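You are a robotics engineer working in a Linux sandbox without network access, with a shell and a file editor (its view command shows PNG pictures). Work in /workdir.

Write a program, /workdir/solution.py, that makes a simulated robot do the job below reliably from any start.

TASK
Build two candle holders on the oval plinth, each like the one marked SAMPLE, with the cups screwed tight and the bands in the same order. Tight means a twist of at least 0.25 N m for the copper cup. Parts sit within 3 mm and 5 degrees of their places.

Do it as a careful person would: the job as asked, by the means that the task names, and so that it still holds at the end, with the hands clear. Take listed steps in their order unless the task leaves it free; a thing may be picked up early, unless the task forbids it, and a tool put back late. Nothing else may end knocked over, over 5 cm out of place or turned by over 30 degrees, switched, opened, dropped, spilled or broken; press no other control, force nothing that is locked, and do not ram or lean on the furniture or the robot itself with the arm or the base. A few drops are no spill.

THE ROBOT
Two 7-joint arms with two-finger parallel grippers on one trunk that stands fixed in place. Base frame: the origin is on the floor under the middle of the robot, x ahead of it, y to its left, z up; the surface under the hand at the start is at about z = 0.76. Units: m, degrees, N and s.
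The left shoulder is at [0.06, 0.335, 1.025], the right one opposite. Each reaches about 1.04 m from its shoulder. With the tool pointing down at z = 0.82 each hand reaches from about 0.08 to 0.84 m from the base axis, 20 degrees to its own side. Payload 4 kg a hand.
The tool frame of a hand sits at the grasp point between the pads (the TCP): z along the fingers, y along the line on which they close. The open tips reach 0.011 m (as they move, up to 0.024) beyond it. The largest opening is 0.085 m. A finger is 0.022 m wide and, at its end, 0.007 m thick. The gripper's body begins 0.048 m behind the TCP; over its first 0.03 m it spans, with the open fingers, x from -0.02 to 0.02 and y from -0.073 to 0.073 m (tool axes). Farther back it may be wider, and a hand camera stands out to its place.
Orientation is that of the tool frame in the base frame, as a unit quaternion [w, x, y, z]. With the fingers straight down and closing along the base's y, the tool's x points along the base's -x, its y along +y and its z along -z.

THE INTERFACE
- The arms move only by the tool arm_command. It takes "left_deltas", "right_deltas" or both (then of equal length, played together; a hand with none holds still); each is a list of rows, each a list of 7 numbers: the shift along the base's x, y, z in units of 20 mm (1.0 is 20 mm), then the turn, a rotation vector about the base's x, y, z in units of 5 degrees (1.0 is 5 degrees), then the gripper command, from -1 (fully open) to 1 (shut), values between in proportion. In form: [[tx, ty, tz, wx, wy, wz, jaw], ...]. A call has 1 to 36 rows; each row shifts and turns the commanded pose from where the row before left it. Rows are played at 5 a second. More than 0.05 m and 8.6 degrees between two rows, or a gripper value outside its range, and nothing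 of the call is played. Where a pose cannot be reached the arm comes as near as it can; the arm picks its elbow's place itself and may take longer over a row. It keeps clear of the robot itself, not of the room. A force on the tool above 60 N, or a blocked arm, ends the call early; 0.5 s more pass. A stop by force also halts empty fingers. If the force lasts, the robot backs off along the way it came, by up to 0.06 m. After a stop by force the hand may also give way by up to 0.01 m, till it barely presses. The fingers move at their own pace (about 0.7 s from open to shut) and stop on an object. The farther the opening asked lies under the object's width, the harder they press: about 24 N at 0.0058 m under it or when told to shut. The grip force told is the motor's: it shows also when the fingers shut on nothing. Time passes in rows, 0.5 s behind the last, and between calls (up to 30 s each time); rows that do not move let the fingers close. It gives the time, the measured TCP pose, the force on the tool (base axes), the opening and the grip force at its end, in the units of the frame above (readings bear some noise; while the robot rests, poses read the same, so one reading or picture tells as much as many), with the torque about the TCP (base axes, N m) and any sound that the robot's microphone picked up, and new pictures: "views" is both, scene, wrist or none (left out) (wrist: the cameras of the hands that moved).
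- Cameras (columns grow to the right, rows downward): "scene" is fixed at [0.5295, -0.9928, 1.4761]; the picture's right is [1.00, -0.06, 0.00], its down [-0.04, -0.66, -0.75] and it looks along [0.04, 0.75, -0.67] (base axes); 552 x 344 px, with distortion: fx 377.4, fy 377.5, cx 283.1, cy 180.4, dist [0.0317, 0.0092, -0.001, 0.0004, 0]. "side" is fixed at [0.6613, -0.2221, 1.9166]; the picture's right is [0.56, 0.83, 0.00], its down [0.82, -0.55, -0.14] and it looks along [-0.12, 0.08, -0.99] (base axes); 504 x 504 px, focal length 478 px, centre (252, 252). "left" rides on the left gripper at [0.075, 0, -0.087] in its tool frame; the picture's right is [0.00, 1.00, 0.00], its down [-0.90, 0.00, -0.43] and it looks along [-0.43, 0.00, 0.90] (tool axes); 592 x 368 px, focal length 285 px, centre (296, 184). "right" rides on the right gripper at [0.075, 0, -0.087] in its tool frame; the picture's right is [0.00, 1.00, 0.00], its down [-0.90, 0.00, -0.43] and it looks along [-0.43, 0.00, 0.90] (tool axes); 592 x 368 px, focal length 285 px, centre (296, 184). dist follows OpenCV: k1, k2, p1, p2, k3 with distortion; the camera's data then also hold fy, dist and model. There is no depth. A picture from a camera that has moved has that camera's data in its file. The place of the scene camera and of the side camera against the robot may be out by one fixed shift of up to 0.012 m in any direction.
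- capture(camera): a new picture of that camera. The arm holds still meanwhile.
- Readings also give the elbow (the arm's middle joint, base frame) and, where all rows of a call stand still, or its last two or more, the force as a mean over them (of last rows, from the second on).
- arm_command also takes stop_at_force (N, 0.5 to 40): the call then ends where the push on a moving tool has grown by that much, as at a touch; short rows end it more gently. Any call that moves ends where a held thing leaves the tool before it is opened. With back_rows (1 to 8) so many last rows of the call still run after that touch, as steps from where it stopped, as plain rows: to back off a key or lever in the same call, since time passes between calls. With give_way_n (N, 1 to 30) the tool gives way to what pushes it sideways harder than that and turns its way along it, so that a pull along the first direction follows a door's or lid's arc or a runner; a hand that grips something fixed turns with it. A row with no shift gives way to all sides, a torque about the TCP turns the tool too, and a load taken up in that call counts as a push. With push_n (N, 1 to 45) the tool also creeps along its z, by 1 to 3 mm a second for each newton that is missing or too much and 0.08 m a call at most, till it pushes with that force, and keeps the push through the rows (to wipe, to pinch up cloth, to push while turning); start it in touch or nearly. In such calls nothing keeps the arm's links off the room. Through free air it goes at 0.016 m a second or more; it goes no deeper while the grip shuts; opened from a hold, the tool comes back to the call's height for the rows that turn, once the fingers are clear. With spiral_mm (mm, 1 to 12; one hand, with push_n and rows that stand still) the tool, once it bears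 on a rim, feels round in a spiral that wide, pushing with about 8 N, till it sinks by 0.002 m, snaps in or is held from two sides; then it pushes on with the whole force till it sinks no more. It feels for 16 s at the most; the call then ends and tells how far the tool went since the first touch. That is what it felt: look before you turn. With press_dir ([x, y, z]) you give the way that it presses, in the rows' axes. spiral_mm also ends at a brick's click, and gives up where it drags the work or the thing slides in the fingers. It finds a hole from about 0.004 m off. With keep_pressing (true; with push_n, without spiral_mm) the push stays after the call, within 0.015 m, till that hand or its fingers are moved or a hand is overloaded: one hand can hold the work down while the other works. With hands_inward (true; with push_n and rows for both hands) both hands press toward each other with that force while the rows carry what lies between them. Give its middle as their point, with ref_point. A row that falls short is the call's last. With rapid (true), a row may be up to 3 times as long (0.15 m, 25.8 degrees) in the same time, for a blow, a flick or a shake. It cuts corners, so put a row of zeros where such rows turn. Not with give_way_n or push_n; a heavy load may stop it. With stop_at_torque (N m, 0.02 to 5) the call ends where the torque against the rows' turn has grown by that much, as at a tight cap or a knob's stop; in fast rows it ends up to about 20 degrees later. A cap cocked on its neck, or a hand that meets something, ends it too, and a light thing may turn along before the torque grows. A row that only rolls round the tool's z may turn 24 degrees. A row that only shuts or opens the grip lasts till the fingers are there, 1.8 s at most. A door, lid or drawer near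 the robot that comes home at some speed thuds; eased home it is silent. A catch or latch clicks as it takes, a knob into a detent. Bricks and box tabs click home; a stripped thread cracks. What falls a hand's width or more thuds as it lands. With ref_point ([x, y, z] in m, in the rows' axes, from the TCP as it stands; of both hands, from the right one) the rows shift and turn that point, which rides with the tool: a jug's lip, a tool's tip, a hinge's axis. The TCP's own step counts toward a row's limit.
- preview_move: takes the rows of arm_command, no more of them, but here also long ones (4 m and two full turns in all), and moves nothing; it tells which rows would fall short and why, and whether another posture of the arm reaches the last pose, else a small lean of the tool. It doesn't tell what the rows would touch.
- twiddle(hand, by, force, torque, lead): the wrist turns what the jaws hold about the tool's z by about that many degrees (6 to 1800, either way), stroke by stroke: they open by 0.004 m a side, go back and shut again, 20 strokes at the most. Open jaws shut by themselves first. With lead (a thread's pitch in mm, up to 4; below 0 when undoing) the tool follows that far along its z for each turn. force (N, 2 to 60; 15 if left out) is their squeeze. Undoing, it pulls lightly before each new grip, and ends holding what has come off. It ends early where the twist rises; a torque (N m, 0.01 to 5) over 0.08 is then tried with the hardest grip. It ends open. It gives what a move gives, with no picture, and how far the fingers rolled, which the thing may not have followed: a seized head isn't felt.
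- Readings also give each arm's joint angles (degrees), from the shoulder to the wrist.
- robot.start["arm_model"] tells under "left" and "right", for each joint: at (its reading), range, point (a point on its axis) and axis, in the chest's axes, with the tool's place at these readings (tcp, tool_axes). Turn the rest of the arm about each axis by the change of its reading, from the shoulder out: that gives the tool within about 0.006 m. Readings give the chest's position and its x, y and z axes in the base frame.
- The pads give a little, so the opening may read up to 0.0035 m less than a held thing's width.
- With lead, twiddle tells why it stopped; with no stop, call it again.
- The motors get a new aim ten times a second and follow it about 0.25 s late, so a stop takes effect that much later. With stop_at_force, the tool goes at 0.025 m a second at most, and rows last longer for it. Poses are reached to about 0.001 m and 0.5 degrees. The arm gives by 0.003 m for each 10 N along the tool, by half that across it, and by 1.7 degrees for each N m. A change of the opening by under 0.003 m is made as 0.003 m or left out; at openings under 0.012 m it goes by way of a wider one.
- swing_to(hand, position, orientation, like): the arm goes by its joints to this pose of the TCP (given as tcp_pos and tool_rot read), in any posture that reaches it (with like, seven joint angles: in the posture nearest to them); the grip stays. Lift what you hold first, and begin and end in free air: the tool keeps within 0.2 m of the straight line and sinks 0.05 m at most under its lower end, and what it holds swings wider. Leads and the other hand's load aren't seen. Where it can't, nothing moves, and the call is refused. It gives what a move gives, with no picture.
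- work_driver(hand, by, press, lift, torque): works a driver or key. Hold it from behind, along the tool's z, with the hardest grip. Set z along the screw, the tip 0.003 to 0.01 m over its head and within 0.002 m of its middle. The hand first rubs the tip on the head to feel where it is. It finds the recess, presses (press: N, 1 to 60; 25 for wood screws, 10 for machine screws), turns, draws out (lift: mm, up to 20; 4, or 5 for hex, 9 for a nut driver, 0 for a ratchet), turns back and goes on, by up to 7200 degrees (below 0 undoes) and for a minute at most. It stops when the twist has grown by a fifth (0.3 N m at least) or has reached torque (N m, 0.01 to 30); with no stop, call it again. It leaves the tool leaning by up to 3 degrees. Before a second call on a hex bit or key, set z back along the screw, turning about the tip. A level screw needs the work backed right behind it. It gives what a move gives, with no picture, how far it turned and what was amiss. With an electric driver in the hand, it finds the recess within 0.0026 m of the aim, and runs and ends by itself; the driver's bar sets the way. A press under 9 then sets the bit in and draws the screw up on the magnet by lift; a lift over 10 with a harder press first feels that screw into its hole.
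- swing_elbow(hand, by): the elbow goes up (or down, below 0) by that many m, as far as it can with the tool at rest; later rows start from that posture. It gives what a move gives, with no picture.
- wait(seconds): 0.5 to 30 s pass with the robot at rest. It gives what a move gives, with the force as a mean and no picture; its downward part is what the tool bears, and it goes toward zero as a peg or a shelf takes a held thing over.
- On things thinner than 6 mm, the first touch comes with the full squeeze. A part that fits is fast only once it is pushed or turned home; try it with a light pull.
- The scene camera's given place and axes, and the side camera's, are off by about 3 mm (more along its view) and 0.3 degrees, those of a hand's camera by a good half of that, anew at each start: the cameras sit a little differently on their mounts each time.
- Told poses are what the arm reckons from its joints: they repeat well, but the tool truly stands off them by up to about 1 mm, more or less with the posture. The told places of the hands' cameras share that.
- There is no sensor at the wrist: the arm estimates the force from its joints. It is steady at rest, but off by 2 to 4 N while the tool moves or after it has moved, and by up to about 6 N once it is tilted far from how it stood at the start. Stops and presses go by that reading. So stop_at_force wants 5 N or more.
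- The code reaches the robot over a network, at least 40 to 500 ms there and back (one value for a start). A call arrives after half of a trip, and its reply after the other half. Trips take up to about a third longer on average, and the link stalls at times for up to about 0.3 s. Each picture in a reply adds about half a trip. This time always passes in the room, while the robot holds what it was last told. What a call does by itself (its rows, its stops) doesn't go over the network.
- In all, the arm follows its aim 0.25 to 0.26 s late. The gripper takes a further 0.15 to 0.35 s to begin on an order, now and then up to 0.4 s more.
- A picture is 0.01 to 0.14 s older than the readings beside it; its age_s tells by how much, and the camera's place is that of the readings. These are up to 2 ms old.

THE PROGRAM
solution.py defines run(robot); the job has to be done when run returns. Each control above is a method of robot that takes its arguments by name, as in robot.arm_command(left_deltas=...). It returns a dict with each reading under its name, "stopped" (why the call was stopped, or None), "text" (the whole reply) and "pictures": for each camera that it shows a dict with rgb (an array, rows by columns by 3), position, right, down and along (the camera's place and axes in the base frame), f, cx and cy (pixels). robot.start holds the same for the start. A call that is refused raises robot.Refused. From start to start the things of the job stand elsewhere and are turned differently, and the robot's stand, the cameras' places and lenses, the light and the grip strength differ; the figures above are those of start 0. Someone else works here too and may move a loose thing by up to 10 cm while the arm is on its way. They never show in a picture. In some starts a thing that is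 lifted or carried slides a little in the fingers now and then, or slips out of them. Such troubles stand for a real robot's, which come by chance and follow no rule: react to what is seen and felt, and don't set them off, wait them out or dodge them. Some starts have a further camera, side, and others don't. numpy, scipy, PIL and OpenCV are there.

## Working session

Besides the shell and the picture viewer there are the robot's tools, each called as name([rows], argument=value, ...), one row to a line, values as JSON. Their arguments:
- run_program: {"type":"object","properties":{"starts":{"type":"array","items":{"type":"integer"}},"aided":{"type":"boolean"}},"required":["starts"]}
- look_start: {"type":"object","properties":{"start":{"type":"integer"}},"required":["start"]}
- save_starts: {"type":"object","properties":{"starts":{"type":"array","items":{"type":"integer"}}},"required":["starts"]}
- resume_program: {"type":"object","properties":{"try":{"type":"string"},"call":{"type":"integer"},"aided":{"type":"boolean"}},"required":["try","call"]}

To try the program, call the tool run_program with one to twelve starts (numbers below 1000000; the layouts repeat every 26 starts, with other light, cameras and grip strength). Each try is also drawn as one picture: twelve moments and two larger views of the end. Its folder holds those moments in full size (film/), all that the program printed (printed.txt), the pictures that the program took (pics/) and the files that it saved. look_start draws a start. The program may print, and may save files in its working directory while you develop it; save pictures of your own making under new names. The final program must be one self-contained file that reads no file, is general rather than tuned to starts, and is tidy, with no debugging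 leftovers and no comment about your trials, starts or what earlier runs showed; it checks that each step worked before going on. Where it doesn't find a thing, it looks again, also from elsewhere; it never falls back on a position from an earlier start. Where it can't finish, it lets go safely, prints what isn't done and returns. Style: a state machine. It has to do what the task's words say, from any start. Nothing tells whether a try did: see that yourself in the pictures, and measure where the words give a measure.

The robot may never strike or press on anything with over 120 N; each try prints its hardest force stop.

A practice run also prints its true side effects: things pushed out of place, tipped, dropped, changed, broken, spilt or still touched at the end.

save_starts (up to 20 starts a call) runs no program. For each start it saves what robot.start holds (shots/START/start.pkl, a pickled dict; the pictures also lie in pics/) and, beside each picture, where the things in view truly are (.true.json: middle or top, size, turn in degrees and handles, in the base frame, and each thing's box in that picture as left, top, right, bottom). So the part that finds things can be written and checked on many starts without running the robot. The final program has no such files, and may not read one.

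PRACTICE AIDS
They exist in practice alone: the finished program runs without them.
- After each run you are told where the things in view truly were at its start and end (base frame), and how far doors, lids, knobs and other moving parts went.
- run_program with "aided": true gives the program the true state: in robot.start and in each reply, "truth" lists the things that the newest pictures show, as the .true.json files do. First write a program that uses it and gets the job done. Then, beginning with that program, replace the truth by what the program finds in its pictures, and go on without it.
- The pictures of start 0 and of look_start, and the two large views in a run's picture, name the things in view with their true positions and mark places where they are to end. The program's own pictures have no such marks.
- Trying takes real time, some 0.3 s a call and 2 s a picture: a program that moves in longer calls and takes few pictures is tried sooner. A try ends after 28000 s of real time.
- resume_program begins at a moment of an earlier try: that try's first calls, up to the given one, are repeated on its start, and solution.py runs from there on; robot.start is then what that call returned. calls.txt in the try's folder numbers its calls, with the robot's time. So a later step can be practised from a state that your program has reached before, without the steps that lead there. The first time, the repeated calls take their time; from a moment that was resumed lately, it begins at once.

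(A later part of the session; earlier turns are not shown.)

```bash
cd /workdir && cat src/f_hand.py src/g_room.py src/h_plan.py
```

```text
# ---------------------------------------------------------------- the hands

OPEN = 0.085
AT_EASE = [-24, 16, 0, 85, 0, 79, 0]


class Trouble(Exception):
    """A step didn't work."""


def tip_reach(gap):
    """How far the finger tips stand beyond the TCP at this opening."""
    return float(np.sqrt(0.0572 ** 2 - (gap / 2 - 0.005) ** 2) - 0.0332)


def slab(xs, corners, spacing):
    """Points along a closed line of (y, z) corners, at each of these x; mm in, m out."""
    corners = np.array(corners, float)
    line = np.vstack([np.linspace(a, b, int(np.linalg.norm(b - a) / spacing) + 1, endpoint=False)
                      for a, b in zip(corners, np.roll(corners, -1, axis=0))])
    return np.vstack([np.column_stack([np.full(len(line), x), line]) for x in xs]) / 1000


def finger_links(gap):
    """The links of both fingers in the tool frame, each as a cloud of points."""
    g, t = gap * 500, tip_reach(gap) * 1000
    links = [(11, [(g, t), (g + 7, t), (g + 7, t - 37.5), (g, t - 37.5)]),
             (7, [(g + 7, t - 11), (g + 13, t - 12), (g + 14, t - 38)]),
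             (13, [(g + 2, t - 38), (g + 14, t - 39), (g + 33, t - 50), (g + 33, t - 70), (g + 2, t - 48)]),
             (19.5, [(g, t - 44), (g + 12, t - 50), (20, -80), (6, -76)])]
    return [slab((-width, 0, width), corners, 9) * [1, side, 1] for width, corners in links for side in (1, -1)]


BODY = np.vstack([slab((55, 70, 85, 100), [(-24, -70), (24, -70), (24, -115), (-24, -115)], 20),
                  slab((-58, -45), [(-30, -85), (30, -85), (30, -115), (-30, -115)], 20),
                  slab((60, 80), [(-47, -135), (47, -135), (47, -160), (-47, -160)], 20),
                  circle(-68, 20, 8), *[circle(z, 48, 14) for z in range(-70, -360, -25)]])


def hand_cloud(gap):
    return np.vstack([*finger_links(gap), BODY])


class Hand:
    """One arm. A tool pose is made of a place, a direction and a roll; roll 0 has the camera facing outward."""

    def __init__(self, robot, name, readings):
        self.robot, self.name, self.readings = robot, name, readings
        self.side = 1 if name == "left" else -1
        self.shoulder = np.array([0.06, 0.335 * self.side, 1.025])
        self.rest = self.frame(np.array([0.45, 0.5 * self.side, 1.06]), -Z, 0)
        self.opening = OPEN
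        self.creep = 0.0
        self.mount = self.white = None
        self.mishaps = []

    def read(self, what):
        return self.readings[f"{self.name}_{what}"]

    @property
    def pose(self):
        return Pose(self.read("tcp_pos"), Rotation.from_quat(np.roll(self.read("tool_rot"), -1)).as_matrix())

    @property
    def gap(self):
        return self.read("finger_gap")

    @property
    def contorted(self):
        """Whether the elbow has swung far out or the wrist has flipped over."""
        joints = self.read("joint angles")
        return abs(joints[2]) > 70 or abs(joints[4]) > 80 or joints[5] < 5

    def outward(self, p):
        return heading(p - self.shoulder)

    def frame(self, p, along, roll):
        return Pose(p, swing(-Z, along) @ turn(Z, self.outward(p) - self.side * roll) @ np.diag([1.0, -1, -1]))

    def roll(self, pose):
        yaw = heading(swing(pose.axis, -Z) @ pose.R[:, 0])
        return (self.side * (self.outward(pose.p) - yaw) + 145) % 360 - 145

    def strain(self, pose):
        """How near its limits the arm is at this pose: 0 at ease, up to 1, and endless beyond them."""
        upper, lower = 0.4208, 0.3143
        wrist = pose.p - 0.3095 * pose.axis - self.shoulder
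        span = np.linalg.norm(wrist)
        if not 0.3 < span < 0.718 or wrist[0] < 0.18:
            return np.inf
        bend = np.arccos((span ** 2 + lower ** 2 - upper ** 2) / (2 * span * lower))
        forearm = np.cos(bend) * wrist / span - np.sin(bend) * unit(Z - wrist * wrist[2] / span ** 2)
        flex = angle(forearm, pose.axis)
        return max(ramp(span, 0.68, 0.718), ramp(flex, 95, 112), ramp(flex, 35, 10)) if flex < 112 else np.inf

    def shuns(self, pose):
        """Whether something has lately gone wrong with the hand at about this pose."""
        return any(shift < 0.1 and spin < 35 for shift, spin in map(pose.distance, self.mishaps))

    def between(self, start, end, step=0.04, degrees=7.5):
        """Poses from start (left out) to end, rolling the way that the wrist's range allows."""
        rolls = self.roll(start), self.roll(end)
        spin = rolls[1] - rolls[0] + self.side * (self.outward(start.p) - self.outward(end.p))
        n = int(np.ceil(max(np.linalg.norm(end.p - start.p) / step,
                            np.hypot(spin, angle(start.axis, end.axis)) / degrees, 1)))
        return [self.frame(start.p + t * (end.p - start.p), unit(start.axis + t * (end.axis - start.axis)),
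                           rolls[0] + t * (rolls[1] - rolls[0])) for t in np.arange(1, n + 1) / n]

    def rows(self, poses, split=True):
        rows, last = [], self.pose.shifted(-self.creep * Z)
        for pose in poses:
            shift = pose.p - last.p
            spin = Rotation.from_matrix(pose.R @ last.R.T).as_rotvec(degrees=True)
            n = int(max(np.linalg.norm(shift) / 0.049, np.linalg.norm(spin) / 8.5)) + 1 if split else 1
            rows += [[*map(float, shift / 0.02 / n), *map(float, spin / 5 / n), self.jaw]] * n
            last = pose
        return rows

    @property
    def jaw(self):
        return float(1 - 2 * self.opening / OPEN)

    def can_follow(self, stations):
        """Whether the robot says that the arm gets through these poses."""
        poses = [pose for a, b in zip([self.pose, *stations], stations) for pose in self.between(a, b, 0.5, 60)]
        try:
            reply = self.robot.preview_move(**{f"{self.name}_deltas": self.rows(poses, split=False)[:36]})
        except self.robot.Refused:
            return True
        return "fall short" not in reply["text"]

    def play(self, poses, rest=0, look=False, **options):
        """Run through the poses, then stand still for some rows. Returns whether nothing stopped the arm."""
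        rows = self.rows(poses) + [[0.0] * 6 + [self.jaw]] * (rest + look)
        self.creep *= not poses
        while rows:
            chunk, rows = rows[:36], rows[36:]
            views = "wrist" if look and not rows else "none"
            self.readings.update(self.robot.arm_command(**{f"{self.name}_deltas": chunk}, views=views, **options))
            if self.readings["stopped"]:
                return False
        return True

    def go(self, poses, look=False):
        """Run through poses in free air."""
        for way in (poses, poses[-1:]):
            if not self.play(way, look=look):
                raise Trouble(f"the {self.name} arm was stopped: {self.readings['stopped']}")
            shift, spin = self.pose.distance(poses[-1])
            if shift < 0.005 and spin < 4:
                return
            if shift > 0.02 or spin > 10:
                break
        raise Trouble(f"the {self.name} arm fell short")

    def settle(self, pose):
        """Go to a pose close by, and take out what error is left."""
        self.go(self.between(self.pose, pose, 0.012))
        shift, spin = self.pose.distance(pose)
        if shift > 0.0002 or spin > 0.2:
            self.go([pose])

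    def relax(self):
        """Swing from free air to the rest pose, where the arm's posture is far from the one at ease."""
        if np.abs(np.subtract(self.read("joint angles"), AT_EASE)).max() > 35:
            orientation = np.roll(Rotation.from_matrix(self.rest.R).as_quat(), 1)
            self.readings.update(self.robot.swing_to(hand=self.name, position=self.rest.p.tolist(),
                                                     orientation=orientation.tolist(), like=AT_EASE))

    def feel(self, pose, step, look=False):
        """Go straight to the pose, but stop at a touch. Returns how much of the way is left."""
        left = np.inf
        while not self.play(self.between(self.pose, pose, step), look=look, stop_at_force=7):
            before, left = left, np.linalg.norm(self.pose.p - pose.p)
            if before - left < 0.002 or left < 0.002 or "force" not in self.readings["stopped"]:
                break
        return float(np.linalg.norm(self.pose.p - pose.p))

    def press(self, poses, push, **options):
        """Run through the poses while pushing down, which leaves the arm's aim lower than the hand."""
        free = self.play(poses, push_n=push, press_dir=[0, 0, -1], **options)
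        self.creep = 0.0007 * push * free
        return free

    def set_opening(self, opening):
        self.opening = opening
        self.play([], rest=1)

    def shot(self):
        return self.readings["pictures"][self.name], self.pose, self.gap

    def view(self, shot=None):
        picture, tool, gap = shot or self.shot()
        return View(picture, tool * self.mount, self.white).without([tool.apply(link) for link in finger_links(gap)])

    def calibrate(self, pictures):
        self.mount = find_mount(pictures)
        self.white = np.median([picture["rgb"][:220:3, ::3] for picture in pictures], axis=(0, 1, 2))


# ---------------------------------------------------------------- keeping clear

def offsets(points, prisms):
    """How far each point is beside and above each prism."""
    start, way = prisms[:, :2], prisms[:, 2:4] - prisms[:, :2]
    flat = points[:, None, :2] - start
    along = np.clip((flat * way).sum(axis=2) / np.maximum((way * way).sum(axis=1), 1e-9), 0, 1)
    return np.linalg.norm(flat - along[..., None] * way, axis=2) - prisms[:, 4], points[:, 2:] - prisms[:, 5]


class Room:
    """Upright prisms on the table that a hand and its load keep clear of."""

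    def __init__(self, things, extra=()):
        self.prisms = np.array([*(row for thing in things for row in thing.prisms()), *extra]).reshape(-1, 6)

    def near(self, points, margin):
        """Offsets between those points and prisms that may come within the margin of each other."""
        points = points[points[:, 2] < self.prisms[:, 5].max(initial=0) + margin]
        if not len(points):
            return np.zeros((2, 0))
        low, high = points[:, :2].min(axis=0) - margin, points[:, :2].max(axis=0) + margin
        ends, radius = self.prisms[:, :4].reshape(-1, 2, 2), self.prisms[:, 4:5]
        close = np.all((ends.max(axis=1) + radius > low) & (ends.min(axis=1) - radius < high), axis=1)
        return offsets(points, self.prisms[close])

    def clearance(self, points, most=0.02):
        beside, above = self.near(points, most)
        return float(np.hypot(np.maximum(beside, 0), np.maximum(above, 0)).min(initial=most))

    def lift(self, points, margin):
        """How far the points must rise to clear everything by the margin."""
        beside, above = self.near(points, margin)
        return float(max((margin - above[beside < margin]).max(initial=0), TABLE + margin - points[:, 2].min()))

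    def route(self, hand, start, goal, cloud, margin, cruise):
        """Poses that lead over everything, at least cruise over the table, to the goal or as far above it as is clear."""
        poses = [start, *hand.between(start, goal, 0.018)]
        base = min(start.p[2], goal.p[2])
        poses = [pose.shifted(Z * (base - pose.p[2])) for pose in poses]
        clouds = [pose.apply(cloud) for pose in poses]
        lifts = np.array([self.lift(points, margin) for points in clouds])
        last = max(lifts[-1], goal.p[2] - base)
        if len(poses) > 3:
            lifts = np.maximum(lifts, [TABLE + cruise - points[:, 2].min() for points in clouds])
        lifts = ndimage.maximum_filter1d(lifts, 3)
        lifts[0], lifts[-1] = max(lifts[0], start.p[2] - base), max(lifts[-1], last)
        index = np.arange(len(poses))
        lifts = (lifts - 0.02 * np.abs(index[:, None] - index)).max(axis=1)
        across = [pose.shifted(Z * lift) for pose, lift in zip(poses, lifts)]
        return [*hand.between(start, across[0], 0.015), *across, *hand.between(across[-1], poses[-1].shifted(Z * last), 0.015)]


# ---------------------------------------------------------------- the holders and the choice of grips

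# For each kind of part: its width where it is gripped, and the height of the finger tips over its underside.
GRIPS = {"foot": (0.057, 0.001), "bead": (0.0345, 0.001), "cup": (0.049, 0.078),
         "band": (0.058, 0.0015), "candle": (0.034, 0.024)}
# Where a part that lies on its side is gripped, along its axis.
PINCHES = {"cup": 0.068, "candle": 0.026}
# Heights over the table: of each part's underside in a holder, and of the top that it has to go over or into.
SEATS = {"foot": 0.016, "bead": 0.036, "cup": 0.058, "band": 0.094, "candle": 0.155}
ENTRIES = {"foot": 0.067, "bead": 0.067, "cup": 0.067, "band": 0.171, "candle": 0.171}
BAND_HEIGHT = 0.018
SPARE = 0.014
TILTS = {0: 0.0, 15: 0.4, 25: 1.0, 35: 3.0}
STEEP_TILTS = {45: 4.0, 55: 5.0}
RAISING_TILTS = {40: 0.3, 50: 0.0, 60: 0.4, 70: 2.0}
ROLLS = np.arange(-120, 166, 15)


def last_of(entry):
    return entry[-1]


def cheapest(moves):
    return min((move.cost for move in moves), default=np.inf)


class Step:
    """One part to go on one of the two rods (-1 or 1); it is begun once the part is on the holder."""

    def __init__(self, rod, kind, colour=None, place=0):
        self.rod, self.kind, self.colour = rod, kind, colour
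        self.begun = self.done = False
        self.place, self.seat = place, SEATS[kind] + place * BAND_HEIGHT
        self.name = f"{colour} band" if colour else kind

    def pose(self, plinth):
        return Pose([*plinth.pose.apply(X * 0.055 * self.rod)[:2], TABLE + self.seat])

    def thing(self, plinth):
        return Thing(self.kind, self.pose(plinth), self.colour)


class Move:
    """How a hand takes a thing from start to end (poses of the thing); grip is the tool's pose in the thing's frame."""

    def __init__(self, hand, thing, grip, start, end, cost, sweep=None):
        self.hand, self.thing, self.grip, self.start, self.end = hand, thing, grip, start, end
        self.cost, self.sweep, self.first_grip = cost, sweep, grip
        self.width = GRIPS[thing.kind][0]

    def stations(self, kind):
        """The tool poses that try the arm hardest."""
        start, end = self.start * self.grip, self.end * self.grip
        rise = max(TABLE + ENTRIES[kind] + 0.03 - self.end.p[2], 0.05) if self.builds else 0.05
        swept = [end.turned(turn(Z, yaw), self.end.p) for yaw in self.sweep or ()]
        return [start.shifted(0.06 * Z), start, end.shifted(rise * Z), end, *swept]

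    @property
    def builds(self):
        return self.end.p[2] > TABLE + 0.01 and angle(self.end.axis, Z) < 45

    @property
    def slid(self):
        shift, spin = self.grip.distance(self.first_grip)
        return shift > 0.003 or spin > 3

    def load(self):
        """The hand and what it holds, with room for a slide, in the tool's frame."""
        cloud = self.thing.shape.cloud
        held = np.vstack([cloud, cloud - Z * self.thing.shape.height / 10])
        return np.vstack([hand_cloud(self.width), self.grip.inverse().apply(held)])


def grip_pose(kind, tilt, pinch=None):
    """The tool in a part's frame, leaning by tilt so that its camera rises."""
    width, low = GRIPS[kind]
    R = turn(Y, -tilt) @ np.diag([1.0, -1, -1])
    pinch = pinch or low + 0.011 * (abs(R[0, 2]) + abs(R[2, 2]))
    return Pose(Z * pinch - R[:, 2] * (tip_reach(width) - 0.011), R)


def over(tool, height):
    """The tool pose that far up, by the way that keeps its fingers beside what they straddle."""
    up = Z - tool.R[2, 1] * tool.R[:, 1]
    return tool.shifted(up * height / up[2])


def viewpoint(seated, kind):
    """Where a held part waits, above and beside its place, for the camera to see both."""
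    return seated.shifted(Z * (TABLE + ENTRIES[kind] + 0.016 - seated.p[2]) - 0.045 * seated.R[:, 0])


class Planner:
    """Weighs the ways to take up and set down a thing by reach and by the room left round the hand."""

    def __init__(self, hands, thing, others, clutter):
        self.hands, self.thing, self.others = hands, thing, others
        self.room, self.clutter = Room(others), Room([], clutter)
        self.cloud = hand_cloud(GRIPS[thing.kind][0] + SPARE)

    def cost(self, hand, tool, rise, room=None):
        strain = max(hand.strain(tool), hand.strain(tool.shifted(Z * rise)))
        if strain == np.inf or not ROLLS[0] - 5 < hand.roll(tool) < ROLLS[-1] + 10:
            return np.inf
        points = tool.apply(self.cloud)
        gap = min((room or self.room).clearance(points), tool.apply(BODY)[:, 2].min() - TABLE)
        if gap < 0.002 or points[:, 2].min() < TABLE + 0.001:
            return np.inf
        crowding = 4 * ramp(gap, 0.016, 0.002) ** 2 + 2 * ramp(self.clutter.clearance(points), 0.012, 0) ** 2
        return 0.7 * strain + crowding + 0.3 * (hand.roll(tool) / 150) ** 2 + 0.8 * hand.shuns(tool)

    @staticmethod
    def turns(hand, p):
        """Upright poses at p, in clockwise order, over the wrist's range."""
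        return [Pose(p, turn(Z, yaw)) for yaw in sorted(hand.outward(p) - hand.side * ROLLS, reverse=True)]

    def pick(self, hand, grip):
        """The best pose to give the thing's frame for this grip, and its cost."""
        if self.thing.upright:
            starts = [(start, 0) for start in self.turns(hand, self.thing.pose.p)]
        else:
            starts = [(self.thing.pose * Pose(R=turn(Z, 180 * (grip.axis[0] < 0) + lean)), abs(lean) / 20)
                      for lean in (0, -20, 20)]
        return min(((start, self.cost(hand, start * grip, 0.07) + dislike) for start, dislike in starts), key=last_of)

    def grips(self):
        """The grips by which the thing can be stood on the table, each with a cost."""
        kind = self.thing.kind
        if self.thing.upright:
            return [(grip_pose(kind, tilt), dislike) for tilt, dislike in (TILTS | STEEP_TILTS).items()]
        return [(grip_pose(kind, sign * tilt, PINCHES[kind]), dislike)
                for tilt, dislike in RAISING_TILTS.items() for sign in (1, -1)]

    def effort(self):
        """The least cost of taking the thing up."""
        return min(self.pick(hand, grip)[1] + dislike for hand in self.hands for grip, dislike in self.grips())

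    def builds(self, step, seat):
        """Moves that bring the upright thing to its seat on a holder."""
        room = Room([thing for thing in self.others if apart(thing.pose.p, seat) > 0.01])
        rise = ENTRIES[step.kind] - step.seat + (0.06 if step.kind == "candle" else 0.03)
        for hand in self.hands:
            ends = self.turns(hand, seat)
            for tilt, dislike in TILTS.items():
                grip = grip_pose(step.kind, tilt)
                start, cost = self.pick(hand, grip)
                if cost == np.inf:
                    continue
                costs = np.array([self.cost(hand, end * grip, rise, room) for end in ends])
                runs, count = ndimage.label(costs < 3)
                for run in range(1, count + 1):
                    fit_for = np.flatnonzero(runs == run)
                    if step.kind != "cup":
                        best = fit_for[np.argmin(costs[fit_for])]
                        yield Move(hand, self.thing, grip, start, ends[best], cost + costs[best] + dislike)
                        continue
                    for trim in (0, 1, 2):
                        arc = fit_for[trim:len(fit_for) - trim]
                        if len(arc) > 4:
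                            best = arc[np.argmin(costs[arc[:-3]])]
                            total = cost + costs[arc].mean() + dislike + 8 / len(arc)
                            sweep = 15.0 * (best - arc[0]), 15.0 * (best - arc[-1])
                            yield Move(hand, self.thing, grip, start, ends[best], total, sweep)

    def stagings(self, spots):
        """Moves that stand the thing upright on one of these spots, each given with a cost."""
        for hand in self.hands:
            for grip, dislike in self.grips():
                start, cost = self.pick(hand, grip)
                for spot, toll in spots if cost < np.inf else ():
                    ends = self.turns(hand, spot)
                    ends += [end * Pose(R=turn(Z, 180)) for end in ends[:5]]
                    end, more = min(((end, self.cost(hand, end * grip, 0.07)) for end in ends), key=last_of)
                    if more < np.inf:
                        yield Move(hand, self.thing, grip, start, end, cost + more + dislike + toll)

    def shifts(self, spots):
        """Moves that lay the lying thing down again on one of these spots, turned so that it can be stood up."""
        kind, places = self.thing.kind, []
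        for spot, toll in spots:
            for toward in range(90, 271, 30):
                after = copy.copy(self)
                after.thing = Thing(kind, lying(kind, spot, toward))
                if self.room.clearance(after.thing.pose.apply(self.thing.shape.cloud)) > 0.008:
                    places.append((after.thing.pose, toll + after.effort()))
        for hand in self.hands:
            for tilt in (90, -90, 110, -110, 125, -125):
                grip = grip_pose(kind, tilt, PINCHES[kind] * 0.8)
                start, cost = self.pick(hand, grip)
                for place, toll in sorted(places, key=last_of)[:12] if cost < np.inf else ():
                    end = place * self.thing.pose.inverse() * start
                    total = cost + self.cost(hand, end * grip, 0.07) + toll + abs(tilt) / 90 + 2
                    if total < np.inf:
                        yield Move(hand, self.thing, grip, start, end, total)
```

```bash
cd /workdir && cat src/i_job.py
```

```text
# ---------------------------------------------------------------- the job

AREA = (0.33, -0.75), (0.92, 0.7)
# Rounds of places to look down from: height of the camera, and its x, y for each hand.
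ROUNDS = [
    (1.15, {"left": [(0.59, 0.2), (0.59, 0.42)], "right": [(0.59, 0.0), (0.59, -0.22), (0.59, -0.45)]}),
    (1.12, {"left": [(0.5, 0.08), (0.68, 0.1), (0.68, 0.33), (0.5, 0.35)],
            "right": [(0.5, -0.12), (0.68, -0.1), (0.68, -0.33), (0.66, -0.55), (0.5, -0.55), (0.5, -0.33)]}),
]
# A cup counts as tight once so many of the last twists have read over so many N m; single readings are rough.
TIGHT = {1: 0.5, 2: 0.32, 4: 0.26}
# Offsets at which a part is offered to its holder, one after the other, while it doesn't go on.
TRIALS = [np.zeros(3), np.zeros(3), *circle(0, 1.2, 5)]
MOST_TROUBLES = 5


class Job:
    """The state machine: each state is a method that does its work, checks it, and returns the next state."""

    def __init__(self, robot):
        readings = dict(robot.start)
        self.hands = [Hand(robot, name, readings) for name in ("left", "right")]
        self.plinth = self.sample = self.step = self.move = self.ground = None
        self.parts, self.clutter, self.steps = [], [], []
        self.holding = False
        self.misses = self.troubles = self.attempts = 0

    def run(self):
        state = self.get_ready
        while state:
            try:
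                state = state()
            except (Trouble, self.hands[0].robot.Refused) as trouble:
                print(f"{state.__name__}: {trouble}")
                self.troubles += 1
                state = self.recover if self.troubles < MOST_TROUBLES + 3 else None
        self.report()

    def report(self):
        if not self.sample:
            print("Not done: the plinth and the sample were not both found.")
        for step in self.todo:
            print(f"Not done: {step.name} on holder {1 if step.rod < 0 else 2}.")
        if self.sample and not self.todo:
            print("Both holders are built.")

    # ---- what is known of the room

    @property
    def todo(self):
        return [step for step in self.steps if not step.done]

    def stacked(self, but=()):
        return [step.thing(self.plinth) for step in self.steps if step.begun and step not in but]

    def everything(self, but=None):
        return [thing for thing in (*self.parts, *self.stacked(), self.plinth, self.sample) if thing and thing is not but]

    def loose(self, things):
        """Those of the things that are no part of the holders or the sample."""
        fixed = Room([thing for thing in (self.plinth, self.sample) if thing])
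        return [thing for thing in things if fixed.clearance(np.array([[*thing.middle[:2], TABLE]])) > 0.01]

    # ---- ways of moving

    def route(self, hand, goal, margin=0.014):
        """A load is carried low, so that it doesn't fall far; an empty hand keeps well above the loose parts."""
        loaded = self.holding and hand is self.move.hand
        cloud = self.move.load() if loaded else hand_cloud(hand.opening)
        return Room(self.everything(), self.clutter).route(hand, hand.pose, goal, cloud, margin, 0 if loaded else 0.08)

    def travel(self, hand, goal, look=False, margin=0.014):
        hand.go(self.route(hand, goal, margin), look)

    def aim(self, hand, eye, outward=0):
        """Put the hand's camera at eye, looking down or so many degrees ahead, and take a picture."""
        R = turn(Y, -25.5 - outward) @ np.diag([1.0, -1, -1])
        self.travel(hand, Pose(np.array(eye) - R @ MOUNT.p, R), look=True)
        return hand.shot()

    def park(self, hand):
        if np.linalg.norm(hand.pose.p - hand.rest.p) > 0.02:
            hand.play(self.route(hand, hand.rest, 0.04))
        if hand.pose.p[2] < 1.0:
            raise Trouble(f"the {hand.name} arm doesn't get clear")
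        hand.relax()

    def take_turn(self, hand):
        for other in self.hands:
            if other is not hand:
                self.park(other)

    def grip(self):
        self.move.hand.set_opening(0)
        self.holding = True
        self.check_hold()

    def let_go(self):
        self.move.hand.set_opening(self.move.width + SPARE)
        self.holding = False

    def still_holding(self):
        self.holding = self.holding and abs(self.move.hand.gap - self.move.width) < 0.005
        return self.holding

    def check_hold(self):
        if not self.still_holding():
            raise Trouble(f"the {self.move.thing.name} is not in the fingers")

    # ---- states: looking round

    def get_ready(self):
        for hand in self.hands:
            hand.go([hand.pose.shifted(Z * max(hand.rest.p[2] - hand.pose.p[2], 0))])
            hand.relax()
        return self.survey

    def survey(self):
        height, stations = ROUNDS[self.misses % len(ROUNDS)]
        down, ahead = [], []
        for hand in self.hands:
            self.take_turn(hand)
            hand.set_opening(OPEN)
            shots, raised = [], []
            for x, y in stations[hand.name]:
                shots.append(self.aim(hand, (x, y, height)))
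                if not self.sample and -0.3 < y < 0.3:
                    raised.append(self.aim(hand, (x, y, height), 30))
            if not hand.mount:
                hand.calibrate([picture for picture, _, _ in shots])
            down += [hand.view(shot) for shot in shots]
            ahead += [hand.view(shot) for shot in raised]
        self.plinth = self.find_plinth_again(down)
        self.sample = self.sample or find_sample(ahead, (0.55, -0.6), (1.1, 0.6))
        down = [view.behind(self.stacked()) for view in down]
        self.parts = self.loose(find_parts(down, *AREA))
        self.clutter = find_clutter(down, self.everything(), *AREA)
        if not self.plinth or not self.sample:
            return self.look_again("the plinth or the sample")
        return self.choose if self.ground is not None else self.study_sample

    def find_plinth_again(self, views):
        """The plinth, with its rods named as before."""
        plinth = find_plinth(views, *AREA) or self.plinth
        if self.plinth and plinth.pose.R[:, 0] @ self.plinth.pose.R[:, 0] < 0:
            plinth.pose = plinth.pose * Pose(R=turn(Z, 180))
        return plinth

    def look_again(self, what):
        self.misses += 1
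        if self.misses > 3:
            print(f"Can't find {what}.")
            return self.stop
        return self.survey

    def study_sample(self):
        hand = min(self.hands, key=lambda hand: apart(hand.shoulder, self.sample.pose.p))
        self.take_turn(hand)
        eye = self.sample.pose.p + (-0.2 - 0.03 * self.misses, 0.04 * self.misses, 0.22)
        order = read_bands([hand.view(self.aim(hand, eye, 45))], self.sample.pose)
        print("The sample's bands, from below:", order)
        if not all(order):
            self.sample = None
            return self.look_again("the sample's bands")
        rods = sorted((-1, 1), key=lambda rod: -self.plinth.pose.apply(X * rod)[0])
        self.steps = [Step(rod, kind) for kind in ("foot", "bead") for rod in rods]
        for rod in rods:
            self.steps += [Step(rod, "cup"), *(Step(rod, "band", colour, k) for k, colour in enumerate(order))]
        self.steps += [Step(rod, "candle") for rod in rods]
        self.ground = cv2.convexHull(np.float32([thing.middle[:2] for thing in (*self.parts, self.plinth)]))
        return self.choose

    # ---- states: choosing what to do

    def choose(self):
        if not self.todo:
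            return self.inspect
        for hand in self.hands:
            if hand.contorted:
                self.park(hand)
        for self.step, moves in self.plans():
            for self.move in sorted(moves, key=lambda move: move.cost)[:12]:
                self.take_turn(self.move.hand)
                if self.move.hand.can_follow(self.move.stations(self.step.kind)):
                    self.attempts = 0
                    return self.regrip if self.step.begun else self.pick
        return self.look_again(f"a {self.todo[0].name} that can be taken")

    def plans(self):
        """The steps that may come next, the most fitting first, each with moves that further it."""
        firsts = [step for k, step in enumerate(self.todo) if all(step.rod != other.rod for other in self.todo[:k])]
        if firsts[0].kind == "cup" and not firsts[0].begun:
            for part in self.parts:
                if self.hemmed_in(part):
                    yield firsts[0], self.relocations(part, self.plinth.pose.p)
        for step in firsts:
            yield step, self.regrips(step) if step.begun else self.options(step)

    def hemmed_in(self, part):
        """Whether the finished holders would keep the hands from this part."""
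        around = [self.plinth, self.sample, *(step.thing(self.plinth) for step in self.steps)]
        return (apart(part.middle, self.plinth.middle) < 0.25
                and Planner(self.hands, part, around, []).effort() > 2.5 + Planner(self.hands, part, [], []).effort())

    def regrips(self, step):
        """Moves that take hold of a cup that is on its rod already."""
        cup = step.thing(self.plinth)
        others = [thing for thing in self.everything() if apart(thing.pose.p, cup.pose.p) > 0.01]
        return list(Planner(self.hands, cup, others, self.clutter).builds(step, cup.pose.p))

    def options(self, step):
        """Moves that bring a loose part to this step's place, or to where that is easier."""
        seat = step.pose(self.plinth).p
        wanted = sum(other.name == step.name and not other.begun for other in self.todo)
        parts = sorted((part for part in self.parts if part.name == step.name), key=lambda part: -part.merit)[:wanted]
        side = 1 if seat[1] > self.plinth.pose.p[1] else -1
        moves = []
        for rank, part in enumerate(sorted(parts, key=lambda part: (not part.upright, -side * part.middle[1]))):
            planner = Planner(self.hands, part, self.everything(but=part), self.clutter)
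            found = list(planner.builds(step, seat)) if part.upright else []
            if cheapest(found) > 4:
                found += self.relocations(part, seat)
            for move in found:
                move.cost += 1.5 * rank
            moves += found
            if cheapest(moves) < 1.5 * (rank + 1) + 3 * (not part.upright):
                break
        return moves

    def relocations(self, part, seat):
        """Moves that put the part on a bare place, standing if that can be done."""
        planner, spots = Planner(self.hands, part, self.everything(but=part), self.clutter), self.free_spots(part, seat)
        moves = list(planner.stagings(spots))
        return moves if part.upright or cheapest(moves) < 3 else [*moves, *planner.shifts(spots)]

    def free_spots(self, part, seat):
        """A few bare places to put a part on, on its way to the seat, each with a cost."""
        room = Room(self.everything(but=part), self.clutter)
        spots = []
        for spot in lattice(0.45, 61, 2) + (*seat[:2], TABLE):
            if cv2.pointPolygonTest(self.ground, (float(spot[0]), float(spot[1])), False) > 0:
                spare = room.clearance(spot[None], 0.08) - part.shape.radius
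                if spare > 0.012:
                    far = 4 * max(apart(spot, seat) - 0.2, 0) + 6 * max(spot[0] - 0.6, 0)
                    spots.append((spot, 2 * part.upright + far + ramp(spare, 0.04, 0.012)))
        best = []
        for spot, cost in sorted(spots, key=last_of):
            fresh = not part.upright or apart(spot, part.pose.p) > 0.08
            if fresh and len(best) < 6 and all(apart(spot, other) > 0.07 for other, _ in best):
                best += [] if self.hemmed_in(Thing(part.kind, Pose(spot))) else [(spot, cost)]
        return best

    # ---- states: moving a part

    def pick(self):
        move, hand, thing = self.move, self.move.hand, self.move.thing
        hand.opening = move.width + SPARE
        self.travel(hand, over(move.start * move.grip, 0.05), look=True, margin=0.02)
        view = hand.view().behind(self.stacked())
        self.parts.remove(thing)
        seen = verify(thing.kind, [view], [thing.pose], 0.01)
        around = self.loose(find_parts([view], thing.middle[:2] - 0.13, thing.middle[:2] + 0.13))
        self.parts += [seen] if seen else []
        new = [part for part in around if part.merit > 0.55 and angle(view.pose.p - part.middle, Z) < 55
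               and all(apart(part.middle, old.middle) > 0.02 for old in self.parts)]
        self.parts += new
        if not seen or seen.name != thing.name:
            print(f"The {thing.name} is not where it was.")
            hand.mishaps.append(hand.pose)
            return self.choose if any(part.name == thing.name for part in new) else self.look_again(f"the {thing.name}")
        move.start = seen.pose * thing.pose.inverse() * move.start
        if Room(new).clearance((move.start * move.grip).apply(hand_cloud(hand.opening))) < 0.003:
            return self.choose
        self.take()
        self.parts.remove(seen)
        return self.line_up if move.builds else self.set_down

    def take(self):
        """Come down round the move's part and grip it."""
        move, hand = self.move, self.move.hand
        tool = move.start * move.grip
        hand.settle(over(tool, hand.pose.p[2] - tool.p[2]))
        if hand.feel(tool, 0.005) > 0.003:
            raise Trouble(f"the fingers met something beside the {move.thing.name}")
        self.grip()
        move.grip = move.first_grip = move.start.inverse() * hand.pose

    def see_hold(self):
        """Find in the last picture how the part now sits in the fingers, and return it as it is in the room."""
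        move, hand = self.move, self.move.hand
        self.check_hold()
        shape, pose, views = move.thing.shape, hand.pose * move.grip.inverse(), [hand.view().behind(self.stacked())]
        pinch = hand.pose.apply(Z * (tip_reach(move.width) - 0.011))
        found = [fit(shape, views, pose, (0.5, 0.3, 0.4, 0.2, 0.3, 0), pose.R)]
        for drop in np.arange(0.002, shape.height / 4, 0.008):
            for tilts, slack in (([0], 1), (range(-24, 25, 3), 3)):
                guesses = [pose.turned(turn(pose.R[:, 1], tilt), pinch).shifted(-drop * Z) for tilt in tilts]
                guess = search(shape, views, guesses, lattice(0.008, 17, 2)[:, [0, 2, 1]] @ pose.R.T)
                slid, support = fit(shape, views, guess, (2, 0.3, 2, 0.5, slack, 0), guess.R)
                found.append((slid, support - 0.07 - np.dot(slid.distance(pose), (4, 0.008))))
        pose, support = max(found, key=last_of)
        if support < 0.35:
            raise Trouble(f"the {move.thing.name} can't be made out in the fingers")
        move.grip = pose.inverse() * hand.pose
        return Thing(move.thing.kind, pose)

    def set_down(self):
        move, hand = self.move, self.move.hand
        self.travel(hand, (move.end * move.grip).shifted(0.015 * Z), look=True)
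        self.see_hold()
        tool = move.end * move.grip
        hand.settle(tool.shifted(Z * max(hand.pose.p[2] - tool.p[2], 0.01)))
        left = hand.feel(tool.shifted(-0.003 * Z), 0.002)
        self.check_hold()
        if left > 0.009:
            raise Trouble(f"something is in the way of the {move.thing.name}")
        self.let_go()
        part = Thing(move.thing.kind, move.end, move.thing.colour, 1.0)
        if not part.upright:
            part.pose = lying(part.kind, part.middle, heading(part.pose.axis))
        self.parts.append(part)
        return self.choose

    def see_holder(self, view, rod, blockers=()):
        """Find in the view where the holder on this rod now stands: by its cup, or by the plinth while it has none."""
        marks = [step for step in self.steps if step.done and step.rod == rod and step.kind in ("cup", "band")]
        views = [view.behind([*blockers, *self.stacked(but=marks)])]
        if marks:
            shape, poses = banded_cup(len(marks) - 1), [marks[0].pose(self.plinth)]
        else:
            shape, poses = self.plinth.shape, [self.plinth.pose * Pose(R=turn(Z, yaw)) for yaw in np.arange(-9, 9.1, 1.5)]
        pose, support = fit(shape, views, search(shape, views, poses, lattice(0.012, 25, 2)), (2, 2, 0.5, 0, 0, not marks))
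        if support > 0.5:
            self.plinth.pose = self.plinth.pose.shifted((pose.p - poses[0].p) * [1, 1, 0]) if marks else pose
        return support > 0.5

    def see_swivel(self, view, rod):
        """Find in the view how far the plinth has turned about this rod."""
        shape, pivot, views = self.plinth.shape, Step(rod, "cup").pose(self.plinth).p, [view.behind(self.stacked())]
        pose = search(shape, views, [self.plinth.pose.turned(turn(Z, yaw), pivot) for yaw in range(-45, 16)], lattice(0.002, 3, 2))
        pose, support = fit(shape, views, pose, (1, 1, 0.5, 0, 0, 1))
        if support > 0.5:
            self.plinth.pose = self.plinth.pose.turned(pose.R @ self.plinth.pose.R.T, pivot)
        return support > 0.5

    def line_up(self):
        move, hand, step = self.move, self.move.hand, self.step
        self.travel(hand, viewpoint(move.end, step.kind) * move.grip, look=True)
        held = self.see_hold()
        if step.kind == "cup" and move.slid:
            print("The cup has slid in the fingers; it is put down and taken anew.")
            move.end = move.start
            return self.set_down
        if not self.see_holder(hand.view(), step.rod, [held]):
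            raise Trouble("the holder is not where it was")
        move.end = Pose(step.pose(self.plinth).p, move.end.R)
        return self.put_on

    def put_on(self):
        move, hand, step = self.move, self.move.hand, self.step
        entry = move.end.shifted(Z * (ENTRIES[step.kind] - step.seat) + TRIALS[self.attempts])
        depth = 0.0055 if step.kind == "cup" else 0.008
        tool = entry * move.grip
        hand.go([tool.shifted(Z * max(hand.pose.p[2] - tool.p[2], 0.008))])
        hand.settle(tool.shifted(0.003 * Z))
        hand.feel(tool.shifted(-depth * Z), 0.001, look=True)
        held = self.see_hold().pose
        if np.linalg.norm(held.p - entry.p + depth * Z) > 0.003 or angle(held.axis, Z) > 7:
            return self.back_off()
        if step.kind == "cup":
            step.begun = True
            return self.screw
        tool, stack = hand.pose, Room([self.plinth, *self.stacked()])
        lowest = (move.end * move.grip).p[2] + 0.001
        while tool.p[2] > lowest and stack.clearance(tool.shifted(-0.002 * Z).apply(hand_cloud(move.width))) > 0.001:
            tool = tool.shifted(-0.001 * Z)
        if hand.feel(tool, 0.003) > 0.008:
            return self.back_off()
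        self.let_go()
        step.begun = step.done = True
        return self.check

    def back_off(self):
        """Lift a part that doesn't go on, to line it up anew."""
        hand = self.move.hand
        rise = TABLE + ENTRIES[self.step.kind] + 0.012 - (hand.pose * self.move.grip.inverse()).p[2]
        hand.go(hand.between(hand.pose, hand.pose.shifted(Z * rise), 0.004))
        self.attempts += 1
        if self.attempts == len(TRIALS):
            raise Trouble(f"the {self.step.name} doesn't go on")
        return self.line_up

    # ---- states: screwing a cup tight

    def regrip(self):
        move, hand, step = self.move, self.move.hand, self.step
        self.confirm([step])
        hand.opening = move.width + SPARE
        move.start = Pose(step.pose(self.plinth).p + 0.002 * Z, move.end.R)
        self.travel(hand, over(move.start * move.grip, 0.05))
        self.take()
        return self.screw

    def twist(self, axis, degrees, pace, **options):
        """Turn the held cup clockwise, pace degrees a row, while pressing the holder down; then let go.

        Returns the turn made, the twist that letting go took off the hand, and whether the stroke ran to its end.
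        """
        hand = self.move.hand
        start = hand.pose
        angles = np.linspace(0, -degrees, int(np.ceil(degrees / pace)) + 1)[1:]
        free = hand.press([start.turned(turn(Z, a), axis) for a in angles], 11, **options)
        self.check_hold()
        torque = hand.read("torque")[2]
        self.let_go()
        made = (heading(start.R[:, 1]) - heading(hand.pose.R[:, 1]) + 20) % 360 - 20
        return made, torque - hand.read("torque")[2], free

    def screw(self):
        """Long strokes while the cup runs freely, short ones that measure the twist once it is stiff."""
        move, hand = self.move, self.move.hand
        home = hand.pose
        axis = (home * move.grip.inverse()).p
        first, last = move.sweep
        at, turned, stiff, twists = 0.0, 0.0, False, []
        while turned < 2400 and len(twists) < 12:
            made, torque, free = self.twist(axis, 10, 2) if stiff else self.twist(axis, at - last, 8, stop_at_torque=0.3)
            twists = [*twists, torque] if stiff else []
            at, turned = at - made, turned + made
            if any(sum(twist > least for twist in twists) >= count for count, least in TIGHT.items()):
                print(f"The cup is tight after {turned:.0f} degrees, with a twist of {max(twists):.2f} N m.")
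                self.step.done = True
                return self.check
            stiff = not free or torque > 0.15 or max(twists[-3:], default=0) > 0.22
            goal = first if not stiff or at - last < 15 else at
            sunk = home.shifted(-Z * min(turned / 360, 4) * 0.001)
            poses = [sunk.turned(turn(Z, a), axis) for a in np.linspace(at, goal, int(abs(goal - at) / 8) + 2)[1:]]
            hand.go(poses)
            if np.linalg.norm(hand.pose.p - poses[-1].p) > 0.001:
                hand.go(poses[-1:])
            at = goal
            self.grip()
        raise Trouble("the cup doesn't get tight")

    # ---- states: checking the work

    def views_of(self, target):
        """Slanting views of a point on a holder, from up to three sides that the other holder leaves free."""
        hand = self.move.hand
        other = max((self.plinth.pose.apply(X * 0.055 * rod) for rod in (-1, 1)), key=lambda p: apart(p, target))
        choices = []
        for yaw in hand.outward(target) - hand.side * ROLLS:
            R = turn(Z, yaw) @ turn(Y, 19.5) @ np.diag([1.0, -1, -1])
            tool = Pose(target - R @ (MOUNT.p + 0.23 * MOUNT.axis), R)
            hidden = ramp(angle(level(yaw), (other - target) * [1, 1, 0]), 70, 40)
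            choices.append((tool, hand.strain(tool) + 3 * hidden + abs(hand.roll(tool) - hand.roll(hand.pose)) / 200))
        self.travel(hand, hand.pose.shifted(0.01 * Z))
        hand.opening = OPEN
        used = []
        for tool, cost in sorted(choices, key=last_of):
            if cost < np.inf and len(used) < 3 and all(angle(tool.R[:, 1], side) > 40 for side in used):
                used.append(tool.R[:, 1])
                self.travel(hand, tool, look=True)
                yield hand.view()

    def see_seated(self, view, step):
        """Whether the view shows the step's part in its place."""
        if step.colour:
            return read_bands([view], Step(step.rod, "cup").pose(self.plinth))[step.place] == step.colour
        thing, views = step.thing(self.plinth), [view.behind(self.stacked(but=[step]))]
        pose = search(thing.shape, views, [thing.pose], lattice(0.002, 5, 3))
        pose, support = fit(thing.shape, views, pose, (1, 1, 1, 2, 2, 0))
        return support > 0.45 and abs(pose.p[2] - thing.pose.p[2]) < 0.005 and angle(pose.axis, Z) < 5

    def confirm(self, steps):
        """Make sure by looking that these parts of one holder are in their places; else they are to be done anew."""
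        rod, found = steps[0].rod, False
        for view in self.views_of(np.mean([step.thing(self.plinth).middle for step in steps], axis=0)):
            if self.see_holder(view, rod) and (steps[0].kind != "cup" or self.see_swivel(view, rod)):
                steps, found = [step for step in steps if not self.see_seated(view, step)], True
                if not steps:
                    return
        if not found:
            raise Trouble("the holder is not where it was")
        for step in steps:
            step.begun = step.done = False
        raise Trouble(f"the {steps[0].name} is not in its place")

    def check(self):
        self.confirm([self.step])
        self.misses = self.troubles = 0
        for hand in self.hands:
            hand.mishaps.clear()
        return self.choose

    def inspect(self):
        for rod in (-1, 1):
            self.confirm([step for step in self.steps if step.rod == rod and step.kind in ("band", "candle")])
        return self.stop

    # ---- states: trouble and the end

    def recover(self):
        if self.move:
            hand = self.move.hand
            hand.mishaps.append(hand.pose)
            if self.still_holding() and not self.step.begun:
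                self.put_back()
            hand.set_opening(max(hand.opening, self.move.width + SPARE))
            self.holding = False
            self.travel(hand, hand.pose.shifted(0.03 * Z))
        for hand in self.hands:
            self.park(hand)
        return self.survey if self.troubles < MOST_TROUBLES else self.stop

    def put_back(self):
        """Lower the held part onto the table, where it was taken from if the arm gets there."""
        hand, tool = self.move.hand, self.move.start * self.move.grip
        hand.play(self.route(hand, tool.shifted(0.015 * Z)))
        hand.feel(hand.pose.shifted(Z * (tool.p[2] - 0.003 - hand.pose.p[2])), 0.002)

    def stop(self):
        for hand in self.hands:
            self.park(hand)
        return None


def run(robot):
    Job(robot).run()
```

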